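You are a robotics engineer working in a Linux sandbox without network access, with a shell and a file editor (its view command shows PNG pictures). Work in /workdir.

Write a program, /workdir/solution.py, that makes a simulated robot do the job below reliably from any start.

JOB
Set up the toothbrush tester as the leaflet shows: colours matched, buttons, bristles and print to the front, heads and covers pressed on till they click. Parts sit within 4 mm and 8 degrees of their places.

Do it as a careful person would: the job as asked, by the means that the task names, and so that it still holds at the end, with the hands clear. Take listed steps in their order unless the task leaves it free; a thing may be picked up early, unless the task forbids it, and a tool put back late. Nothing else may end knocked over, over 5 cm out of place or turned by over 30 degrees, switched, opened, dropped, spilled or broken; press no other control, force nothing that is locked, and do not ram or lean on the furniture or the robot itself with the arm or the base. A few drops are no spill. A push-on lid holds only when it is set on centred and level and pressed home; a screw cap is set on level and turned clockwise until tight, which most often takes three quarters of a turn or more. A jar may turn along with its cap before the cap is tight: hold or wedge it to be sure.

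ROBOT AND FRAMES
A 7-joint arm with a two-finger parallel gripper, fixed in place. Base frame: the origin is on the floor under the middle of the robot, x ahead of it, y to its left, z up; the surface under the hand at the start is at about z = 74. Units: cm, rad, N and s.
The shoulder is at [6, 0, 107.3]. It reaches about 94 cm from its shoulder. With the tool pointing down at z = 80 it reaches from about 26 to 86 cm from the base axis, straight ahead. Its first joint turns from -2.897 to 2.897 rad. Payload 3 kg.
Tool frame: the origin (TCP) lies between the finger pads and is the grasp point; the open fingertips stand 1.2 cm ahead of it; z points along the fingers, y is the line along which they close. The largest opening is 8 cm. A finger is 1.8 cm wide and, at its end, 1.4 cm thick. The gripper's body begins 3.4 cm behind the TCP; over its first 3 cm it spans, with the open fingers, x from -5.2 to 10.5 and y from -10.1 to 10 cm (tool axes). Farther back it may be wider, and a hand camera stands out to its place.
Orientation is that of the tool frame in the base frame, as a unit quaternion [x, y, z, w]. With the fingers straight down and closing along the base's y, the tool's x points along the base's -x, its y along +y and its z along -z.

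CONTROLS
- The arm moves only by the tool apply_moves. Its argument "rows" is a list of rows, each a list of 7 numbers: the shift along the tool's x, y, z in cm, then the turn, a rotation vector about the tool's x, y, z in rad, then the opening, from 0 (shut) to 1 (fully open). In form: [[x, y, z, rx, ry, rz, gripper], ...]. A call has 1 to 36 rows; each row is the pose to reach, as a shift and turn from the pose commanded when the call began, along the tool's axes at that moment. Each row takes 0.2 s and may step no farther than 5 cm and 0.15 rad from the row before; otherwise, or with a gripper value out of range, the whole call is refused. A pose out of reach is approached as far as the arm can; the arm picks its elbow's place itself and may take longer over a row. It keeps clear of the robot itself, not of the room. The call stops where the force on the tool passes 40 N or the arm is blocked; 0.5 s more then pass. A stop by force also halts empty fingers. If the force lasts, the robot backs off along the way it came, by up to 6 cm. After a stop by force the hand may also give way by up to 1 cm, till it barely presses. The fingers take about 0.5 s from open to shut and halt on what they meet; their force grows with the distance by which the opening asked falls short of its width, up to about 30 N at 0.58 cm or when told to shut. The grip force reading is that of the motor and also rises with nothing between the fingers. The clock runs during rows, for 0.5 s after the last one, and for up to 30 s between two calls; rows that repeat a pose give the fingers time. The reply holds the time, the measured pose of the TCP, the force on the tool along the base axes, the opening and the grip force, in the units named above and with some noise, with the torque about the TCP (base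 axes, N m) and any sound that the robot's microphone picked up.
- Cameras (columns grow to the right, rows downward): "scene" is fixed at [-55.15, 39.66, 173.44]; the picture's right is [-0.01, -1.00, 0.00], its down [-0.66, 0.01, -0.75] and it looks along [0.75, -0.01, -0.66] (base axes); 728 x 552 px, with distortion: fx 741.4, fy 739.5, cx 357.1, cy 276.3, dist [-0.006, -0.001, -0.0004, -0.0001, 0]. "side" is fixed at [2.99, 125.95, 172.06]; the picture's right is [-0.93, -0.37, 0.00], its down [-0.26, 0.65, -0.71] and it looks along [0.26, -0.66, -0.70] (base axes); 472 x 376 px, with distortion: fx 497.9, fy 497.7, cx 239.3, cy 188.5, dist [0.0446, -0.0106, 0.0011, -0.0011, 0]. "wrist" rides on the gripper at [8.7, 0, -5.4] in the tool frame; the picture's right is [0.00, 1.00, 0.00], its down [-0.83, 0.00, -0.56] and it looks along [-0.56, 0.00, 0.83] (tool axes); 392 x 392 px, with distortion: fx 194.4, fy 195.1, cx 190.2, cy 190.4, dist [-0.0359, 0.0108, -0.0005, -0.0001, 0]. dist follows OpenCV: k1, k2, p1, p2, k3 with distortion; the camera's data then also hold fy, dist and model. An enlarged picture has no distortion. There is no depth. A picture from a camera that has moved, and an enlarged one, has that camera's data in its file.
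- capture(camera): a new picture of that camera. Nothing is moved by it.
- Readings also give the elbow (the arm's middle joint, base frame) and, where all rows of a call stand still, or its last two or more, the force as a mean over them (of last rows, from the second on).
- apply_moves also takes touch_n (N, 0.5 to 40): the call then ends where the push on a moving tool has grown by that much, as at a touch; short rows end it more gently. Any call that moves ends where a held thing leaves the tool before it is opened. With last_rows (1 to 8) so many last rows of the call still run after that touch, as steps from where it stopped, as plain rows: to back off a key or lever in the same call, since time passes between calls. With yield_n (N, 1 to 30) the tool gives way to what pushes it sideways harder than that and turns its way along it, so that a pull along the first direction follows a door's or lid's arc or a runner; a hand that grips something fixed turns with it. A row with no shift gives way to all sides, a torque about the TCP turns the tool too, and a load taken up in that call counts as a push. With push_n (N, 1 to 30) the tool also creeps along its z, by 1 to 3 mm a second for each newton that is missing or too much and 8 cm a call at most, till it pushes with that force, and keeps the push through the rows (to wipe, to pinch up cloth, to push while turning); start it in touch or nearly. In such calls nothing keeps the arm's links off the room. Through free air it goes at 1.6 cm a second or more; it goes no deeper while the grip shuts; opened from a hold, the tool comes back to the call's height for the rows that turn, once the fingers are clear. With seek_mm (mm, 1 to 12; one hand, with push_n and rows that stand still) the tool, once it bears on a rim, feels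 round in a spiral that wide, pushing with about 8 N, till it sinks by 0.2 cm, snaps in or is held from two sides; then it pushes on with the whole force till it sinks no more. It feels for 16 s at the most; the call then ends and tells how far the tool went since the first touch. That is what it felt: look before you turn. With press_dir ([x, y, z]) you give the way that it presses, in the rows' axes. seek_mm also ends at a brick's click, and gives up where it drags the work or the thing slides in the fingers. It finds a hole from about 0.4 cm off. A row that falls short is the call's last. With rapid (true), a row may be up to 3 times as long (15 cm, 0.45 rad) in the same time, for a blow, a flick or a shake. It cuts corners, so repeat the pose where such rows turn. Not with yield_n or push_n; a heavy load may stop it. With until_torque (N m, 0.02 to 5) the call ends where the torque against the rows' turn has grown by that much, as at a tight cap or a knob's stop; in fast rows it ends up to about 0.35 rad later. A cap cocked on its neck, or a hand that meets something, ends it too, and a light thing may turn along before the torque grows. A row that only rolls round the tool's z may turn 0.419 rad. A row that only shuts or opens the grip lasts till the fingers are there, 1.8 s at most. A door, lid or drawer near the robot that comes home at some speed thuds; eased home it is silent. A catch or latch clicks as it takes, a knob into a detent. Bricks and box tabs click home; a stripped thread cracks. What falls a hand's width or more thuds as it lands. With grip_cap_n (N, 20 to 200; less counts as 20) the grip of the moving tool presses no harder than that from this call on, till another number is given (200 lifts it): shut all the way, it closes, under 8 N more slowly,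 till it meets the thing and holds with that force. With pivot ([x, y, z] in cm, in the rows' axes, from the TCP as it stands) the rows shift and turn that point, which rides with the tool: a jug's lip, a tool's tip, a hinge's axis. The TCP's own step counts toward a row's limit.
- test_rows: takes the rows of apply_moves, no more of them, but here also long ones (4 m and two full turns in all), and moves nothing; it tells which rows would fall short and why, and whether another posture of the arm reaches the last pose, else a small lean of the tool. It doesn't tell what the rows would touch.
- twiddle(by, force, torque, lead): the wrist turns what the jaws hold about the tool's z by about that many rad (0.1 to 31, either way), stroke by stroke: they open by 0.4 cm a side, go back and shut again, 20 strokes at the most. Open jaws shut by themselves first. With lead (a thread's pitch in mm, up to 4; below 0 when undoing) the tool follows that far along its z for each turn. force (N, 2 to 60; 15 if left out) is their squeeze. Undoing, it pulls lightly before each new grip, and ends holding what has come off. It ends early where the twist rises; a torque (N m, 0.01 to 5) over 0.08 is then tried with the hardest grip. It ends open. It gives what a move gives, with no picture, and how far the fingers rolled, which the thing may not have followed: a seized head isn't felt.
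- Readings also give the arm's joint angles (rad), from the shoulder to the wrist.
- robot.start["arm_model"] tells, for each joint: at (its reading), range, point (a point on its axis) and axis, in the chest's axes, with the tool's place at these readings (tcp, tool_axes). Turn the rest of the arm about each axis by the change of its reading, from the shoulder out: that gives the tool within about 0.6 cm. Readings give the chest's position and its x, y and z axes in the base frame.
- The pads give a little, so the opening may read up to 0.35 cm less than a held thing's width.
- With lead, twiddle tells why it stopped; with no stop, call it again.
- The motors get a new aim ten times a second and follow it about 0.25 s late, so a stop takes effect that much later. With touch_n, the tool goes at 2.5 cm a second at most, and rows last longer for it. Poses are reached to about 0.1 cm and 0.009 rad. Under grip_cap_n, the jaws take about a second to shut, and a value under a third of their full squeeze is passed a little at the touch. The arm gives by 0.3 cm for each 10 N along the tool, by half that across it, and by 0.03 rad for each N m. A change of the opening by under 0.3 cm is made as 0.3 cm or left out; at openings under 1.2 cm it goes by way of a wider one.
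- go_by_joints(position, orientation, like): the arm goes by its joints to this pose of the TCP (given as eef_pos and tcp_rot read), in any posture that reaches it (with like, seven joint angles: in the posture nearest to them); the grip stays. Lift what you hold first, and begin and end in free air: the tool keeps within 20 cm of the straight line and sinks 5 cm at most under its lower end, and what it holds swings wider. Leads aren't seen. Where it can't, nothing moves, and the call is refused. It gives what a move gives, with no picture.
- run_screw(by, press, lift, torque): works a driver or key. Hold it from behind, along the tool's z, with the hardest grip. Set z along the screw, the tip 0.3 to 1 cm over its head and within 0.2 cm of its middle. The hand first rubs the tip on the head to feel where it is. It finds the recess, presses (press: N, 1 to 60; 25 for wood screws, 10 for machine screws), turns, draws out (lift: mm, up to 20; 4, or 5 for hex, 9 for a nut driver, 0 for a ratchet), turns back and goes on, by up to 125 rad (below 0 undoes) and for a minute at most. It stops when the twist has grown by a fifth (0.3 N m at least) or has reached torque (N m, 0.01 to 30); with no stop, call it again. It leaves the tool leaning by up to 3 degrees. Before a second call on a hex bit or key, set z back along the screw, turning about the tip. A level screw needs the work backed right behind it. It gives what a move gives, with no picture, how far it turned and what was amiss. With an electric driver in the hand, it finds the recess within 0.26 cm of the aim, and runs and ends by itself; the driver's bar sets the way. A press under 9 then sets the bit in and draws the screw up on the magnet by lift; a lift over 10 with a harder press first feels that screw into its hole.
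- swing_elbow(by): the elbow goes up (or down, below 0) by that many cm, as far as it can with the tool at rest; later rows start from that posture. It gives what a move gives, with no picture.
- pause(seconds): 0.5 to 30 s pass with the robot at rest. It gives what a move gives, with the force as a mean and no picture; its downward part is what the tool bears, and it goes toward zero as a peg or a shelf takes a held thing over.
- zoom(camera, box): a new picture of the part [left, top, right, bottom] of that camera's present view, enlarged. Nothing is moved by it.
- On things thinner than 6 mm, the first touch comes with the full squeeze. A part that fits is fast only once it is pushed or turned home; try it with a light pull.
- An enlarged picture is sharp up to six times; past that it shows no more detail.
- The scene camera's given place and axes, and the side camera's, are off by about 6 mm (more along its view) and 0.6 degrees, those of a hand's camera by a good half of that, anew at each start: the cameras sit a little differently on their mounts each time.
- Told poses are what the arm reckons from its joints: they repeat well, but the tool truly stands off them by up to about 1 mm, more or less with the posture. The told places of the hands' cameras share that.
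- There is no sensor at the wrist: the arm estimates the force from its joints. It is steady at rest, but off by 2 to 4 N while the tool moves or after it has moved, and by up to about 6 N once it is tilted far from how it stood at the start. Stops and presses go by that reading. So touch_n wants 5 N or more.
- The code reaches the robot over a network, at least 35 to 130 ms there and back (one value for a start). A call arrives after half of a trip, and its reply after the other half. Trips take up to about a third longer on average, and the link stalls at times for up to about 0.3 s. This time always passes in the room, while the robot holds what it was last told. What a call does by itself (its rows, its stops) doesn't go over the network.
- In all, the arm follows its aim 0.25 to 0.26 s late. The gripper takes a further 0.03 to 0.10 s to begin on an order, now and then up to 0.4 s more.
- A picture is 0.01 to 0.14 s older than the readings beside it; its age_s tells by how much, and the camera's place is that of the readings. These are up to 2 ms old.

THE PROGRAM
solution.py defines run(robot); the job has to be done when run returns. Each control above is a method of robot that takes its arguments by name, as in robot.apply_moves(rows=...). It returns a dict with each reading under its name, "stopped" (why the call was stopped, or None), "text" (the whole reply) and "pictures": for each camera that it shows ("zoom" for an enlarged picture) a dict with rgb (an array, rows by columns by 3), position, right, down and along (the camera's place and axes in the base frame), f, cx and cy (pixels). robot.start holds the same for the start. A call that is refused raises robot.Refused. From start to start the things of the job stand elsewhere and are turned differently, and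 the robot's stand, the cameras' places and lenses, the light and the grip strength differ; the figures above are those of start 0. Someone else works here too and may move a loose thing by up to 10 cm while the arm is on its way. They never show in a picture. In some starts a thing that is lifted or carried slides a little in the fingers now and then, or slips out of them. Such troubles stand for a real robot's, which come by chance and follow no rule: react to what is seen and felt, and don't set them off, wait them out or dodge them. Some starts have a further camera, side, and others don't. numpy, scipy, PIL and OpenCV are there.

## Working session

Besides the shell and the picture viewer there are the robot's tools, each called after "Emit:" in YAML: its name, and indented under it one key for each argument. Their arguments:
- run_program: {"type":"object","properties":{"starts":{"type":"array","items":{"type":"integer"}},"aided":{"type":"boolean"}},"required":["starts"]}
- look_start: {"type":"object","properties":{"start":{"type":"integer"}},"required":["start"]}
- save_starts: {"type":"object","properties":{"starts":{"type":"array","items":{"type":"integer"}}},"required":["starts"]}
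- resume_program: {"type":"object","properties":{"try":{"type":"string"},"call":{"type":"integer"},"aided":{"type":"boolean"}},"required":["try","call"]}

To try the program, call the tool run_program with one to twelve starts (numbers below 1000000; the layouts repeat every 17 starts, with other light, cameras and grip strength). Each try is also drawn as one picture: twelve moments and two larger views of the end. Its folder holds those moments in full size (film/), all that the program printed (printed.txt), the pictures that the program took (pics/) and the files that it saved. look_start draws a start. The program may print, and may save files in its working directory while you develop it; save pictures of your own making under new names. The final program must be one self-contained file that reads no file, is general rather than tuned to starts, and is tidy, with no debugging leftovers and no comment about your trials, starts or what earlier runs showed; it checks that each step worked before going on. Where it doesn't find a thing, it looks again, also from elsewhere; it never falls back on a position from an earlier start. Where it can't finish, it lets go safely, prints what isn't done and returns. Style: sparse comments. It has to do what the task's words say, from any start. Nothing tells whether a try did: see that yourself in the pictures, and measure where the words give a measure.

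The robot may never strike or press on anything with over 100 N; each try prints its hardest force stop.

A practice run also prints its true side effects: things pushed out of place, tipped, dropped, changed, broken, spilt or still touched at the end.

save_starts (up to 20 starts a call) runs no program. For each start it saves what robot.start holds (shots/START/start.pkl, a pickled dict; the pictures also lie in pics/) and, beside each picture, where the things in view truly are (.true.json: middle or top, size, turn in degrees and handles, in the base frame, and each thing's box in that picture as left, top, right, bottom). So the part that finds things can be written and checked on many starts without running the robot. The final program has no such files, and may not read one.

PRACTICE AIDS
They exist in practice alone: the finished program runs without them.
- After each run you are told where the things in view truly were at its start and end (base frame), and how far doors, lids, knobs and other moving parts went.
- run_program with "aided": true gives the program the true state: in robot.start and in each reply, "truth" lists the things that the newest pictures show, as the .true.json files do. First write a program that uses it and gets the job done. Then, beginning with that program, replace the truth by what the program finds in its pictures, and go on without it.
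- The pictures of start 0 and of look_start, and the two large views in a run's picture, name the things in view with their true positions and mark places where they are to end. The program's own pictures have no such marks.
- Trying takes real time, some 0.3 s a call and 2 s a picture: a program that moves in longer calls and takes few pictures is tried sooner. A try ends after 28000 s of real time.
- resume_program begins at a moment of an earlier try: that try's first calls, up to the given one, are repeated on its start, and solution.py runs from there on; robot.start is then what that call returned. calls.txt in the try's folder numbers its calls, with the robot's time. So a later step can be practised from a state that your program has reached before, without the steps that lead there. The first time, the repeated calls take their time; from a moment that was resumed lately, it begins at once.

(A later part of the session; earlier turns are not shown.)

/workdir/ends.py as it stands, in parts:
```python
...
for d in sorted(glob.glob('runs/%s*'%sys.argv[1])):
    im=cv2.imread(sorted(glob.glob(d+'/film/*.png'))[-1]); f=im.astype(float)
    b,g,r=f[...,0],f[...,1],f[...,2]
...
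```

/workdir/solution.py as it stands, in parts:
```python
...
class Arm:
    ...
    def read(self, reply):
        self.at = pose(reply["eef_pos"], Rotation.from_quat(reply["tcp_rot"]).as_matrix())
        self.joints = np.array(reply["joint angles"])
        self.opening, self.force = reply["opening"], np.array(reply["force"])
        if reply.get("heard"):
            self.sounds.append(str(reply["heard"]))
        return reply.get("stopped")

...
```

Emit:
run_program:
  starts: [1037,1038,1039,1040,1041,1042,1043,1044,1045,1046]

```text
start 1037: the program ran to its end; ended at 694 s after 432 calls; force stops 0; side effects: none; picture: runs/054_start1037/film.png
truly, at the start (base frame, cm): brush cradle middle [19.9, 72.7, 75.6], turned 100.0 degrees; teal toothbrush handle middle [16.9, 53.7, 82.0], turned -41.0 degrees; brush cradle middle [27.2, 28.5, 75.6], turned -135.0 degrees; pink toothbrush handle middle [21.6, 49.6, 82.0], turned -41.0 degrees; brush cradle middle [14.1, 39.4, 75.6], turned -120.0 degrees; black toothbrush handle middle [12.2, 57.8, 82.0], turned -41.0 degrees; back card middle [68.6, 30.7, 81.4], turned -39.0 degrees; teal brush head middle [58.0, 12.2, 78.7], turned -44.0 degrees; teal head cover middle [49.8, 9.8, 75.0], turned 73.0 degrees; pink brush head middle [50.0, 19.8, 78.7], turned -44.0 degrees; pink head cover middle [62.7, 8.4, 75.0], turned -60.0 degrees; black brush head middle [54.0, 16.0, 78.7], turned -44.0 degrees; black head cover middle [36.6, 16.0, 75.0], turned -72.0 degrees; handle holder middle [16.9, 53.7, 75.7], turned -41.0 degrees; tester plinth middle [39.9, 40.0, 75.5], turned -45.0 degrees
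truly, at the end (base frame, cm): brush cradle middle [39.1, 39.1, 77.9], turned 135.0 degrees; teal toothbrush handle middle [33.6, 44.7, 85.9], turned -45.0 degrees; brush cradle middle [33.6, 44.7, 77.9], turned -45.0 degrees; pink toothbrush handle middle [39.0, 39.1, 85.9], turned -45.0 degrees; brush cradle middle [44.6, 33.6, 77.9], turned 135.0 degrees; black toothbrush handle middle [44.6, 33.7, 85.9], turned -45.0 degrees; back card middle [43.1, 43.1, 82.2], turned -45.0 degrees; teal brush head middle [33.5, 44.6, 95.0], turned -45.0 degrees; teal head cover middle [33.4, 44.5, 97.6], turned 135.0 degrees; pink brush head middle [38.9, 39.1, 95.0], turned -45.0 degrees; pink head cover middle [38.8, 38.9, 97.6], turned 46.0 degrees; black brush head middle [44.5, 33.6, 95.0], turned -45.0 degrees; black head cover middle [44.4, 33.5, 97.6], turned -45.0 degrees; head holder middle [54.0, 16.1, 75.3], turned -43.0 degrees; poster holder middle [68.6, 30.7, 75.3], turned -39.0 degrees
the tester is set up

start 1038: the program ran to its end; ended at 717 s after 427 calls; force stops 0; side effects: none; picture: runs/054_start1038/film.png
truly, at the start (base frame, cm): brush cradle middle [26.0, 39.2, 75.6], turned 178.0 degrees; teal toothbrush handle middle [25.7, 72.6, 82.0], turned -65.0 degrees; brush cradle middle [32.7, 31.5, 75.6], turned -11.0 degrees; pink toothbrush handle middle [28.3, 67.0, 82.0], turned -65.0 degrees; brush cradle middle [5.8, 75.8, 75.6], turned 61.0 degrees; black toothbrush handle middle [23.0, 78.2, 82.0], turned -65.0 degrees; back card middle [64.8, 40.4, 81.4], turned -42.0 degrees; teal brush head middle [55.1, 22.0, 78.7], turned -56.0 degrees; teal head cover middle [47.9, 19.5, 75.0], turned -46.0 degrees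; pink brush head middle [49.0, 31.2, 78.7], turned -56.0 degrees; pink head cover middle [45.7, 14.4, 75.0], turned -27.0 degrees; black brush head middle [52.1, 26.6, 78.7], turned -56.0 degrees; black head cover middle [41.2, 22.1, 75.0], turned -47.0 degrees; head holder middle [52.1, 26.7, 75.3], turned -56.0 degrees
truly, at the end (base frame, cm): brush cradle middle [33.6, 51.7, 77.9], turned 135.0 degrees; teal toothbrush handle middle [33.6, 51.8, 85.9], turned -45.0 degrees; brush cradle middle [39.1, 46.2, 77.9], turned -45.0 degrees; pink toothbrush handle middle [39.1, 46.2, 85.9], turned -45.0 degrees; brush cradle middle [44.6, 40.7, 77.9], turned 135.0 degrees; black toothbrush handle middle [44.6, 40.7, 85.9], turned -45.0 degrees; back card middle [43.1, 50.1, 82.2], turned -45.0 degrees; teal brush head middle [33.5, 51.7, 95.0], turned -45.0 degrees; teal head cover middle [33.4, 51.6, 97.6], turned 46.0 degrees; pink brush head middle [39.0, 46.2, 95.0], turned -46.0 degrees; pink head cover middle [38.9, 46.0, 97.6], turned -46.0 degrees; black brush head middle [44.5, 40.6, 95.0], turned -45.0 degrees; black head cover middle [44.4, 40.5, 97.6], turned -45.0 degrees; head holder middle [52.2, 26.7, 75.3], turned -56.0 degrees; poster holder middle [64.8, 40.4, 75.3], turned -42.0 degrees
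the tester is set up

start 1039: the program ran to its end; ended at 707 s after 434 calls; force stops 0; side effects: none; picture: runs/054_start1039/film.png
truly, at the start (base frame, cm): brush cradle middle [30.2, 21.1, 75.6], turned -73.0 degrees; teal toothbrush handle middle [16.2, 48.9, 82.0], turned -43.0 degrees; brush cradle middle [15.3, 39.0, 75.6], turned -44.0 degrees; pink toothbrush handle middle [20.7, 44.7, 82.0], turned -43.0 degrees; brush cradle middle [30.8, 60.2, 75.6], turned 50.0 degrees; black toothbrush handle middle [11.6, 53.1, 82.0], turned -43.0 degrees; back card middle [71.0, 19.3, 81.4], turned -37.0 degrees; teal brush head middle [56.5, 4.5, 78.7], turned -48.0 degrees; teal head cover middle [45.7, 2.5, 75.0], turned -43.0 degrees; pink brush head middle [49.1, 12.7, 78.7], turned -48.0 degrees; pink head cover middle [56.7, 13.6, 75.0], turned -10.0 degrees; black brush head middle [52.8, 8.6, 78.7], turned -48.0 degrees; black head cover middle [38.4, 6.6, 75.0], turned -34.0 degrees; tester plinth middle [40.0, 32.9, 75.5], turned -45.0 degrees; head holder middle [52.9, 8.7, 75.3], turned -48.0 degrees; poster holder middle [71.0, 19.3, 75.3], turned -37.0 degrees
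truly, at the end (base frame, cm): brush cradle middle [39.1, 32.1, 77.9], turned -45.0 degrees; teal toothbrush handle middle [33.6, 37.6, 85.9], turned -45.0 degrees; brush cradle middle [44.6, 26.6, 77.9], turned -45.0 degrees; pink toothbrush handle middle [39.1, 32.1, 85.9], turned -45.0 degrees; brush cradle middle [33.6, 37.6, 77.9], turned 135.0 degrees; black toothbrush handle middle [44.6, 26.6, 85.9], turned -45.0 degrees; back card middle [43.4, 36.3, 82.2], turned -45.0 degrees; teal brush head middle [33.5, 37.5, 95.0], turned -45.0 degrees; teal head cover middle [33.4, 37.4, 97.6], turned -45.0 degrees; pink brush head middle [39.0, 32.0, 95.0], turned -45.0 degrees; pink head cover middle [38.9, 31.9, 97.6], turned 45.0 degrees; black brush head middle [44.6, 26.5, 95.0], turned -45.0 degrees; black head cover middle [44.4, 26.4, 97.6], turned -45.0 degrees; head holder middle [52.9, 8.7, 75.3], turned -48.0 degrees; poster holder middle [71.0, 19.3, 75.3], turned -37.0 degrees
the tester is set up

start 1040: the program ran to its end; ended at 694 s after 435 calls; force stops 0; side effects: none; picture: runs/054_start1040/film.png
truly, at the start (base frame, cm): brush cradle middle [21.1, 67.0, 75.6], turned -18.0 degrees; teal toothbrush handle middle [10.1, 61.7, 82.0], turned -31.0 degrees; brush cradle middle [12.5, 36.1, 75.6], turned 62.0 degrees; pink toothbrush handle middle [15.4, 58.6, 82.0], turned -31.0 degrees; brush cradle middle [41.9, 49.3, 75.6], turned 150.0 degrees; black toothbrush handle middle [4.8, 64.9, 82.0], turned -31.0 degrees; back card middle [58.1, 28.9, 81.4], turned -18.0 degrees; teal brush head middle [54.8, 13.8, 78.7], turned -46.0 degrees; teal head cover middle [40.8, 10.8, 75.0], turned 145.0 degrees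; pink brush head middle [47.1, 21.8, 78.7], turned -46.0 degrees; pink head cover middle [44.5, 4.1, 75.0], turned -24.0 degrees; black brush head middle [50.9, 17.8, 78.7], turned -46.0 degrees; black head cover middle [40.0, 17.6, 75.0], turned -65.0 degrees; tester plinth middle [32.9, 40.0, 75.5], turned -45.0 degrees; handle holder middle [10.1, 61.7, 75.7], turned -31.0 degrees
truly, at the end (base frame, cm): brush cradle middle [32.0, 39.1, 77.9], turned 135.0 degrees; teal toothbrush handle middle [26.5, 44.7, 85.9], turned -46.0 degrees; brush cradle middle [37.5, 33.7, 77.9], turned 135.0 degrees; pink toothbrush handle middle [32.0, 39.2, 85.9], turned -45.0 degrees; brush cradle middle [26.5, 44.7, 77.9], turned 135.0 degrees; black toothbrush handle middle [37.5, 33.7, 85.9], turned -45.0 degrees; back card middle [36.0, 43.1, 82.2], turned -45.0 degrees; teal brush head middle [26.4, 44.6, 95.0], turned -45.0 degrees; teal head cover middle [26.3, 44.5, 97.6], turned 135.0 degrees; pink brush head middle [32.0, 39.1, 95.0], turned -46.0 degrees; pink head cover middle [31.8, 39.0, 97.6], turned 44.0 degrees; black brush head middle [37.5, 33.6, 95.0], turned -45.0 degrees; black head cover middle [37.3, 33.5, 97.6], turned -45.0 degrees; head holder middle [51.0, 17.9, 75.3], turned -46.0 degrees; poster holder middle [58.1, 28.9, 75.3], turned -18.0 degrees
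the tester is set up

start 1041: the program ran to its end; ended at 770 s after 458 calls; force stops 0; side effects: none; picture: runs/054_start1041/film.png
truly, at the start (base frame, cm): brush cradle middle [3.2, 56.3, 75.6], turned -7.0 degrees; teal toothbrush handle middle [12.3, 60.8, 82.0], turned -55.0 degrees; brush cradle middle [30.3, 30.6, 75.6], turned -149.0 degrees; pink toothbrush handle middle [15.9, 55.7, 82.0], turned -55.0 degrees; brush cradle middle [0.5, 76.6, 75.6], turned 164.0 degrees; black toothbrush handle middle [8.8, 65.9, 82.0], turned -55.0 degrees; back card middle [68.6, 27.5, 81.4], turned -52.0 degrees; teal brush head middle [57.1, 18.1, 78.7], turned -37.0 degrees; teal head cover middle [32.3, 19.3, 75.0], turned -42.0 degrees; pink brush head middle [48.3, 24.7, 78.7], turned -37.0 degrees; pink head cover middle [48.1, 14.4, 75.0], turned -139.0 degrees; black brush head middle [52.7, 21.4, 78.7], turned -37.0 degrees; black head cover middle [36.7, 16.6, 75.0], turned -13.0 degrees; tester plinth middle [36.4, 43.5, 75.5], turned -45.0 degrees; handle holder middle [12.3, 60.8, 75.7], turned -55.0 degrees
truly, at the end (base frame, cm): brush cradle middle [41.1, 37.2, 77.9], turned -45.0 degrees; teal toothbrush handle middle [30.1, 48.2, 85.9], turned -45.0 degrees; brush cradle middle [30.1, 48.2, 77.9], turned -45.0 degrees; pink toothbrush handle middle [35.5, 42.7, 85.9], turned -45.0 degrees; brush cradle middle [35.6, 42.7, 77.9], turned 135.0 degrees; black toothbrush handle middle [41.0, 37.2, 85.9], turned -45.0 degrees; back card middle [39.8, 46.8, 82.2], turned -45.0 degrees; teal brush head middle [30.0, 48.1, 95.0], turned -45.0 degrees; teal head cover middle [29.9, 48.0, 97.6], turned -45.0 degrees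; pink brush head middle [35.5, 42.6, 95.0], turned -45.0 degrees; pink head cover middle [35.3, 42.5, 97.6], turned 45.0 degrees; black brush head middle [41.0, 37.1, 95.0], turned -45.0 degrees; black head cover middle [40.8, 37.0, 97.6], turned -135.0 degrees; head holder middle [52.8, 21.5, 75.3], turned -37.0 degrees; poster holder middle [68.6, 27.5, 75.3], turned -52.0 degrees
the fingers did not get round the pink cover
the tester is set up

start 1042: the program ran to its end; ended at 786 s after 460 calls; force stops 0; side effects: none; picture: runs/054_start1042/film.png
truly, at the start (base frame, cm): brush cradle middle [28.5, 43.5, 75.6], turned 115.0 degrees; teal toothbrush handle middle [29.3, 68.3, 82.0], turned -58.0 degrees; brush cradle middle [54.3, 62.2, 75.6], turned 39.0 degrees; pink toothbrush handle middle [32.6, 63.0, 82.0], turned -58.0 degrees; brush cradle middle [23.2, 53.9, 75.6], turned 82.0 degrees; black toothbrush handle middle [26.0, 73.5, 82.0], turned -58.0 degrees; back card middle [77.5, 29.0, 81.4], turned -56.0 degrees; teal brush head middle [64.4, 19.3, 78.7], turned -58.0 degrees; teal head cover middle [49.8, 30.1, 75.0], turned -26.0 degrees; pink brush head middle [58.6, 28.6, 78.7], turned -58.0 degrees; pink head cover middle [59.7, 15.2, 75.0], turned -20.0 degrees; black brush head middle [61.5, 23.9, 78.7], turned -58.0 degrees; black head cover middle [49.0, 24.8, 75.0], turned -49.0 degrees; tester plinth middle [47.0, 47.0, 75.5], turned -45.0 degrees; head holder middle [61.6, 24.0, 75.3], turned -58.0 degrees
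truly, at the end (base frame, cm): brush cradle middle [46.2, 46.2, 77.9], turned 135.0 degrees; teal toothbrush handle middle [40.6, 51.8, 85.9], turned -45.0 degrees; brush cradle middle [40.6, 51.8, 77.9], turned 135.0 degrees; pink toothbrush handle middle [46.2, 46.3, 85.9], turned -45.0 degrees; brush cradle middle [51.7, 40.7, 77.9], turned 135.0 degrees; black toothbrush handle middle [51.7, 40.7, 85.9], turned -45.0 degrees; back card middle [50.1, 50.1, 82.2], turned -45.0 degrees; teal brush head middle [40.6, 51.7, 95.0], turned -45.0 degrees; teal head cover middle [40.4, 51.6, 97.6], turned -45.0 degrees; pink brush head middle [46.1, 46.2, 95.0], turned -45.0 degrees; pink head cover middle [45.9, 46.0, 97.6], turned -46.0 degrees; black brush head middle [51.6, 40.7, 95.0], turned -45.0 degrees; black head cover middle [51.5, 40.5, 97.6], turned 45.0 degrees; head holder middle [61.6, 24.0, 75.3], turned -58.0 degrees; poster holder middle [77.5, 29.0, 75.3], turned -56.0 degrees
the cradle slipped out
the tester is set up

start 1043: the program ran to its end; ended at 697 s after 423 calls; force stops 0; side effects: none; picture: runs/054_start1043/film.png
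truly, at the start (base frame, cm): brush cradle middle [7.4, 61.0, 75.6], turned -22.0 degrees; teal toothbrush handle middle [23.4, 74.4, 82.0], turned -49.0 degrees; brush cradle middle [17.9, 44.2, 75.6], turned 169.0 degrees; pink toothbrush handle middle [27.5, 69.8, 82.0], turned -49.0 degrees; brush cradle middle [34.6, 30.2, 75.6], turned 159.0 degrees; black toothbrush handle middle [19.3, 79.1, 82.0], turned -49.0 degrees; back card middle [67.2, 30.1, 81.4], turned -39.0 degrees; teal brush head middle [62.2, 21.7, 78.7], turned -19.0 degrees; teal head cover middle [46.3, 31.1, 75.0], turned -75.0 degrees; pink brush head middle [51.8, 25.2, 78.7], turned -19.0 degrees; pink head cover middle [49.4, 17.3, 75.0], turned -140.0 degrees; black brush head middle [57.0, 23.4, 78.7], turned -19.0 degrees; black head cover middle [35.8, 23.4, 75.0], turned -20.0 degrees; head holder middle [57.0, 23.6, 75.3], turned -19.0 degrees; poster holder middle [67.2, 30.1, 75.3], turned -39.0 degrees; tester plinth middle [39.9, 47.0, 75.5], turned -45.0 degrees
truly, at the end (base frame, cm): brush cradle middle [44.6, 40.7, 77.9], turned -45.0 degrees; teal toothbrush handle middle [33.6, 51.8, 85.9], turned -45.0 degrees; brush cradle middle [39.1, 46.2, 77.9], turned 135.0 degrees; pink toothbrush handle middle [39.1, 46.2, 85.9], turned -45.0 degrees; brush cradle middle [33.6, 51.8, 77.9], turned 135.0 degrees; black toothbrush handle middle [44.6, 40.7, 85.9], turned -45.0 degrees; back card middle [43.4, 50.4, 82.2], turned -45.0 degrees; teal brush head middle [33.5, 51.7, 95.0], turned -45.0 degrees; teal head cover middle [33.3, 51.6, 97.6], turned -135.0 degrees; pink brush head middle [39.0, 46.2, 95.0], turned -45.0 degrees; pink head cover middle [38.9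, 46.0, 97.6], turned 135.0 degrees; black brush head middle [44.5, 40.6, 95.0], turned -45.0 degrees; black head cover middle [44.4, 40.5, 97.6], turned -45.0 degrees; head holder middle [57.0, 23.5, 75.3], turned -19.0 degrees; poster holder middle [67.2, 30.1, 75.3], turned -39.0 degrees
the tester is set up

start 1044: the program ran to its end; ended at 890 s after 515 calls; force stops 1, the hardest at 40 N; side effects: none; picture: runs/054_start1044/film.png
truly, at the start (base frame, cm): brush cradle middle [20.8, 55.2, 75.6], turned -33.0 degrees; teal toothbrush handle middle [27.6, 74.1, 82.0], turned -48.0 degrees; brush cradle middle [42.9, 61.6, 75.6], turned -116.0 degrees; pink toothbrush handle middle [31.8, 69.4, 82.0], turned -48.0 degrees; brush cradle middle [26.4, 35.1, 75.6], turned -98.0 degrees; black toothbrush handle middle [23.5, 78.7, 82.0], turned -48.0 degrees; back card middle [69.8, 32.0, 81.4], turned -26.0 degrees; teal brush head middle [59.4, 23.3, 78.7], turned -49.0 degrees; teal head cover middle [42.0, 19.6, 75.0], turned -16.0 degrees; pink brush head middle [52.2, 31.6, 78.7], turned -49.0 degrees; pink head cover middle [66.4, 18.5, 75.0], turned -57.0 degrees; black brush head middle [55.8, 27.5, 78.7], turned -49.0 degrees; black head cover middle [45.4, 27.1, 75.0], turned -65.0 degrees; tester plinth middle [40.0, 47.0, 75.5], turned -45.0 degrees; head holder middle [55.9, 27.5, 75.3], turned -49.0 degrees; poster holder middle [69.8, 32.0, 75.3], turned -26.0 degrees
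truly, at the end (base frame, cm): brush cradle middle [44.7, 40.7, 77.9], turned -45.0 degrees; teal toothbrush handle middle [33.6, 51.7, 85.9], turned -45.0 degrees; brush cradle middle [33.6, 51.7, 77.9], turned -45.0 degrees; pink toothbrush handle middle [39.1, 46.2, 85.9], turned -45.0 degrees; brush cradle middle [39.1, 46.2, 77.9], turned -45.0 degrees; black toothbrush handle middle [44.7, 40.7, 85.9], turned -45.0 degrees; back card middle [43.1, 50.1, 82.2], turned -45.0 degrees; teal brush head middle [33.5, 51.6, 95.0], turned -45.0 degrees; teal head cover middle [33.4, 51.5, 97.6], turned 45.0 degrees; pink brush head middle [39.0, 46.1, 95.0], turned -44.0 degrees; pink head cover middle [38.9, 46.0, 97.6], turned 46.0 degrees; black brush head middle [44.6, 40.6, 95.0], turned -45.0 degrees; black head cover middle [44.5, 40.5, 97.6], turned -45.0 degrees; head holder middle [55.8, 27.6, 75.3], turned -49.0 degrees; poster holder middle [69.8, 32.0, 75.3], turned -26.0 degrees
the pink cover slipped out
the tester is set up

start 1045: the program ran to its end; ended at 1039 s after 590 calls; force stops 0; side effects: none; picture: runs/054_start1045/film.png
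truly, at the start (base frame, cm): brush cradle middle [28.8, 40.4, 75.6], turned -111.0 degrees; teal toothbrush handle middle [22.8, 66.7, 82.0], turned -24.0 degrees; brush cradle middle [7.1, 66.7, 75.6], turned 52.0 degrees; pink toothbrush handle middle [28.5, 64.2, 82.0], turned -24.0 degrees; brush cradle middle [33.3, 83.9, 75.6], turned -123.0 degrees; black toothbrush handle middle [17.1, 69.2, 82.0], turned -24.0 degrees; back card middle [67.2, 30.0, 81.4], turned -63.0 degrees; teal brush head middle [57.5, 22.8, 78.7], turned -37.0 degrees; teal head cover middle [40.6, 19.5, 75.0], turned -27.0 degrees; pink brush head middle [48.7, 29.5, 78.7], turned -37.0 degrees; pink head cover middle [46.5, 12.7, 75.0], turned -163.0 degrees; black brush head middle [53.1, 26.1, 78.7], turned -37.0 degrees; black head cover middle [43.9, 24.6, 75.0], turned -67.0 degrees; handle holder middle [22.8, 66.7, 75.7], turned -24.0 degrees; tester plinth middle [40.0, 47.0, 75.5], turned -45.0 degrees
truly, at the end (base frame, cm): brush cradle middle [33.6, 51.7, 77.9], turned -45.0 degrees; teal toothbrush handle middle [33.7, 51.7, 85.9], turned -45.0 degrees; brush cradle middle [44.6, 40.7, 77.9], turned -45.0 degrees; pink toothbrush handle middle [39.1, 46.2, 85.9], turned -45.0 degrees; brush cradle middle [39.1, 46.2, 77.9], turned 135.0 degrees; black toothbrush handle middle [44.6, 40.7, 85.9], turned -45.0 degrees; back card middle [43.4, 50.4, 82.2], turned -45.0 degrees; teal brush head middle [33.6, 51.6, 95.0], turned -45.0 degrees; teal head cover middle [33.4, 51.5, 97.6], turned -45.0 degrees; pink brush head middle [39.0, 46.1, 95.0], turned -45.0 degrees; pink head cover middle [38.9, 46.0, 97.6], turned -135.0 degrees; black brush head middle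 [44.5, 40.6, 95.0], turned -45.0 degrees; black head cover middle [44.4, 40.5, 97.6], turned -45.0 degrees; head holder middle [53.1, 26.2, 75.3], turned -37.0 degrees; poster holder middle [67.2, 29.9, 75.3], turned -63.0 degrees
the black cover slipped out
the card slipped out
the tester is set up

start 1046: the program ran to its end; ended at 722 s after 440 calls; force stops 0; side effects: none; picture: runs/054_start1046/film.png
truly, at the start (base frame, cm): brush cradle middle [58.2, 2.1, 75.6], turned -127.0 degrees; teal toothbrush handle middle [52.7, -15.4, 82.0], turned -119.0 degrees; brush cradle middle [36.6, -14.7, 75.6], turned 108.0 degrees; pink toothbrush handle middle [49.7, -20.9, 82.0], turned -119.0 degrees; brush cradle middle [64.8, -29.3, 75.6], turned 52.0 degrees; black toothbrush handle middle [55.7, -10.0, 82.0], turned -119.0 degrees; back card middle [31.5, -63.3, 81.4], turned -137.0 degrees; teal brush head middle [15.5, -61.4, 78.7], turned -126.0 degrees; teal head cover middle [18.0, -36.9, 75.0], turned -104.0 degrees; pink brush head middle [22.0, -52.5, 78.7], turned -126.0 degrees; pink head cover middle [15.4, -47.5, 75.0], turned 25.0 degrees; black brush head middle [18.8, -57.0, 78.7], turned -126.0 degrees; black head cover middle [18.6, -28.4, 75.0], turned -13.0 degrees; tester plinth middle [36.4, -36.4, 75.5], turned -135.0 degrees; handle holder middle [52.7, -15.4, 75.7], turned -119.0 degrees; head holder middle [18.8, -57.1, 75.3], turned -126.0 degrees
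truly, at the end (base frame, cm): brush cradle middle [30.1, -41.1, 77.9], turned 45.0 degrees; teal toothbrush handle middle [41.1, -30.1, 85.9], turned -135.0 degrees; brush cradle middle [35.6, -35.6, 77.9], turned 45.0 degrees; pink toothbrush handle middle [35.6, -35.6, 85.9], turned -135.0 degrees; brush cradle middle [41.1, -30.1, 77.9], turned 45.0 degrees; black toothbrush handle middle [30.1, -41.1, 85.9], turned -135.0 degrees; back card middle [39.7, -39.7, 82.2], turned -135.0 degrees; teal brush head middle [41.0, -30.1, 95.0], turned -135.0 degrees; teal head cover middle [40.9, -29.9, 97.6], turned -45.0 degrees; pink brush head middle [35.5, -35.5, 95.0], turned -134.0 degrees; pink head cover middle [35.4, -35.4, 97.6], turned 136.0 degrees; black brush head middle [30.0, -41.0, 95.0], turned -135.0 degrees; black head cover middle [29.9, -40.9, 97.6], turned -135.0 degrees; head holder middle [18.9, -57.0, 75.3], turned -126.0 degrees; poster holder middle [31.5, -63.2, 75.3], turned -137.0 degrees
the tester is set up
```

```bash
cd /workdir && cmp solution.py src_final4.txt && cmp solution.py runs/054_start1046/solution.py && echo "same file as tried" && ls runs/054_start1045/film | tail -5 && python - <<'EOF'
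import cv2, glob, numpy as np
ims=[]
for d in sorted(glob.glob('runs/054_start*')):
    fs=sorted(glob.glob(d+'/film/*.png')); im=cv2.imread(d+'/film.png'); print(d, im.shape, open(d+'/printed.txt').read().strip().replace('\n',' | '))
EOF
```

```text
same file as tried
07_457s.png
08_565s.png
09_779s.png
10_913s.png
11_1039s.png
runs/054_start1037 (1000, 1280, 3) the tester is set up
runs/054_start1038 (1000, 1280, 3) the tester is set up
runs/054_start1039 (1000, 1280, 3) the tester is set up
runs/054_start1040 (1000, 1280, 3) the tester is set up
runs/054_start1041 (1000, 1280, 3) the fingers did not get round the pink cover | the tester is set up
runs/054_start1042 (1000, 1280, 3) the cradle slipped out | the tester is set up
runs/054_start1043 (1000, 1280, 3) the tester is set up
runs/054_start1044 (1000, 1280, 3) the pink cover slipped out | the tester is set up
runs/054_start1045 (1000, 1280, 3) the black cover slipped out | the card slipped out | the tester is set up
runs/054_start1046 (1000, 1280, 3) the tester is set up
```

View /workdir/runs/054_start1045/film.png

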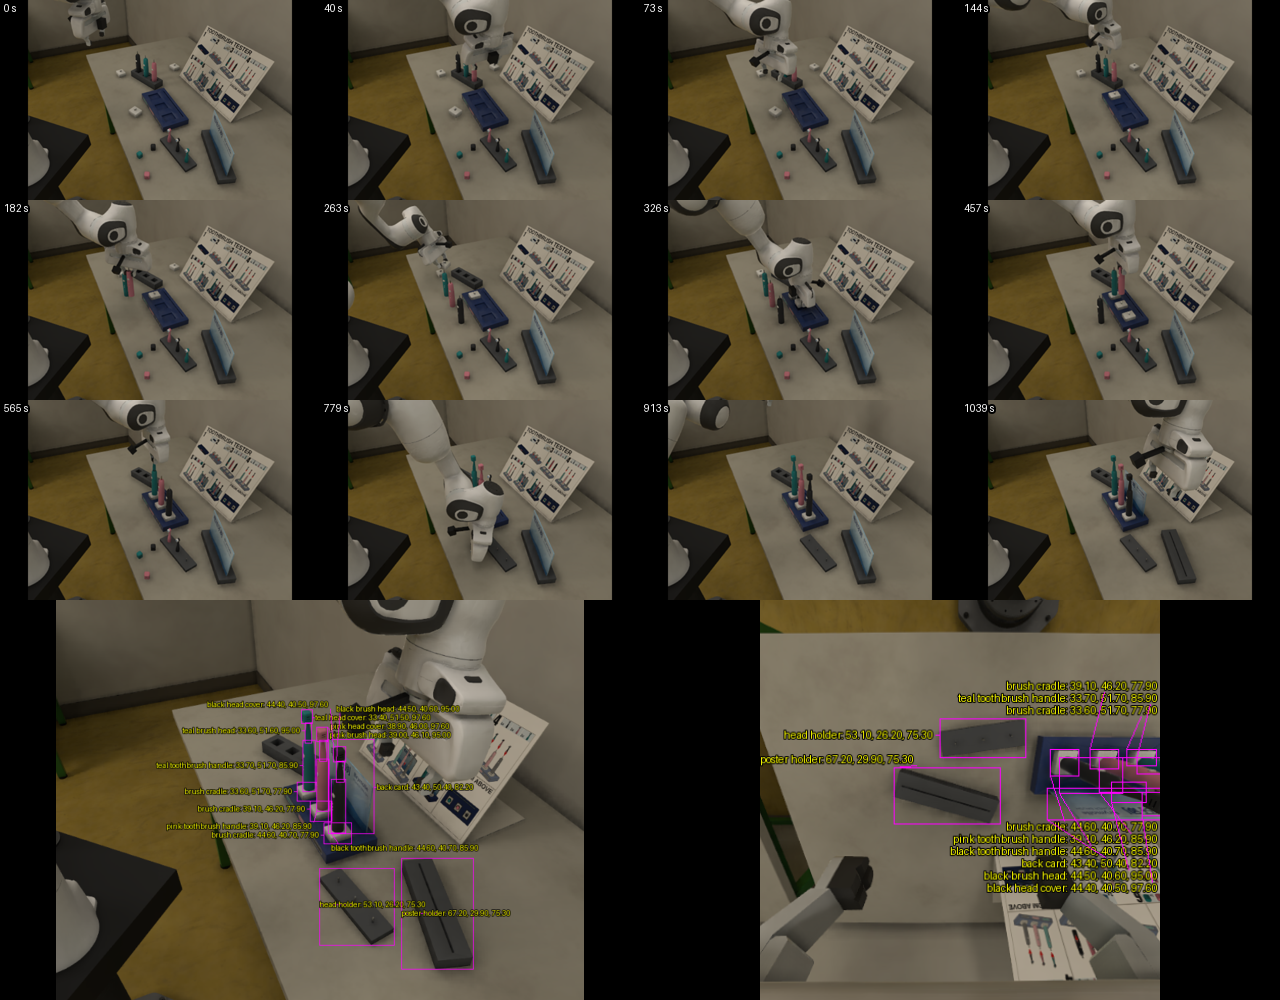

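View /workdir/runs/054_start1044/film.png

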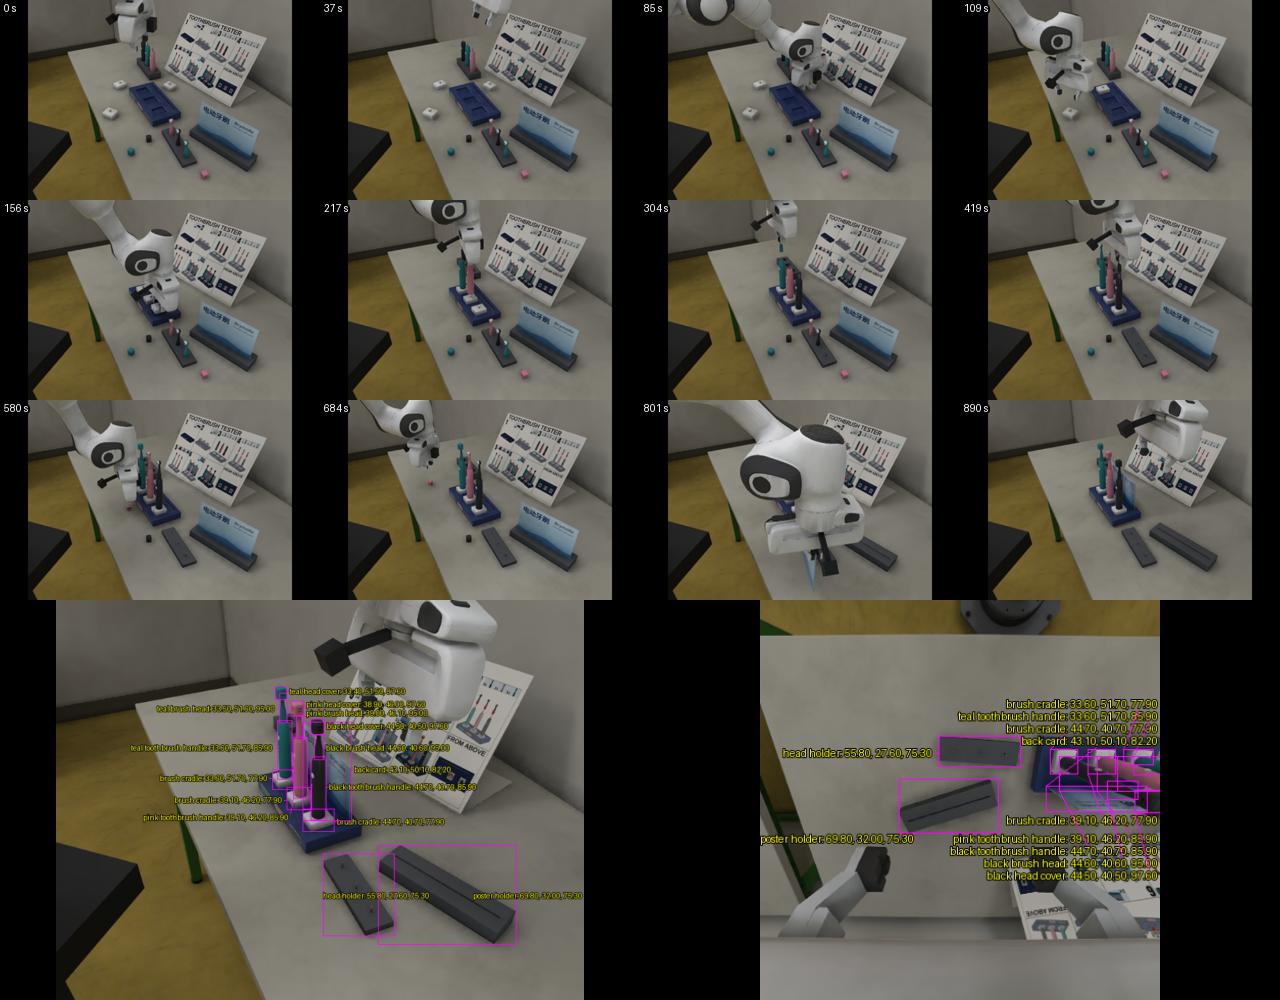

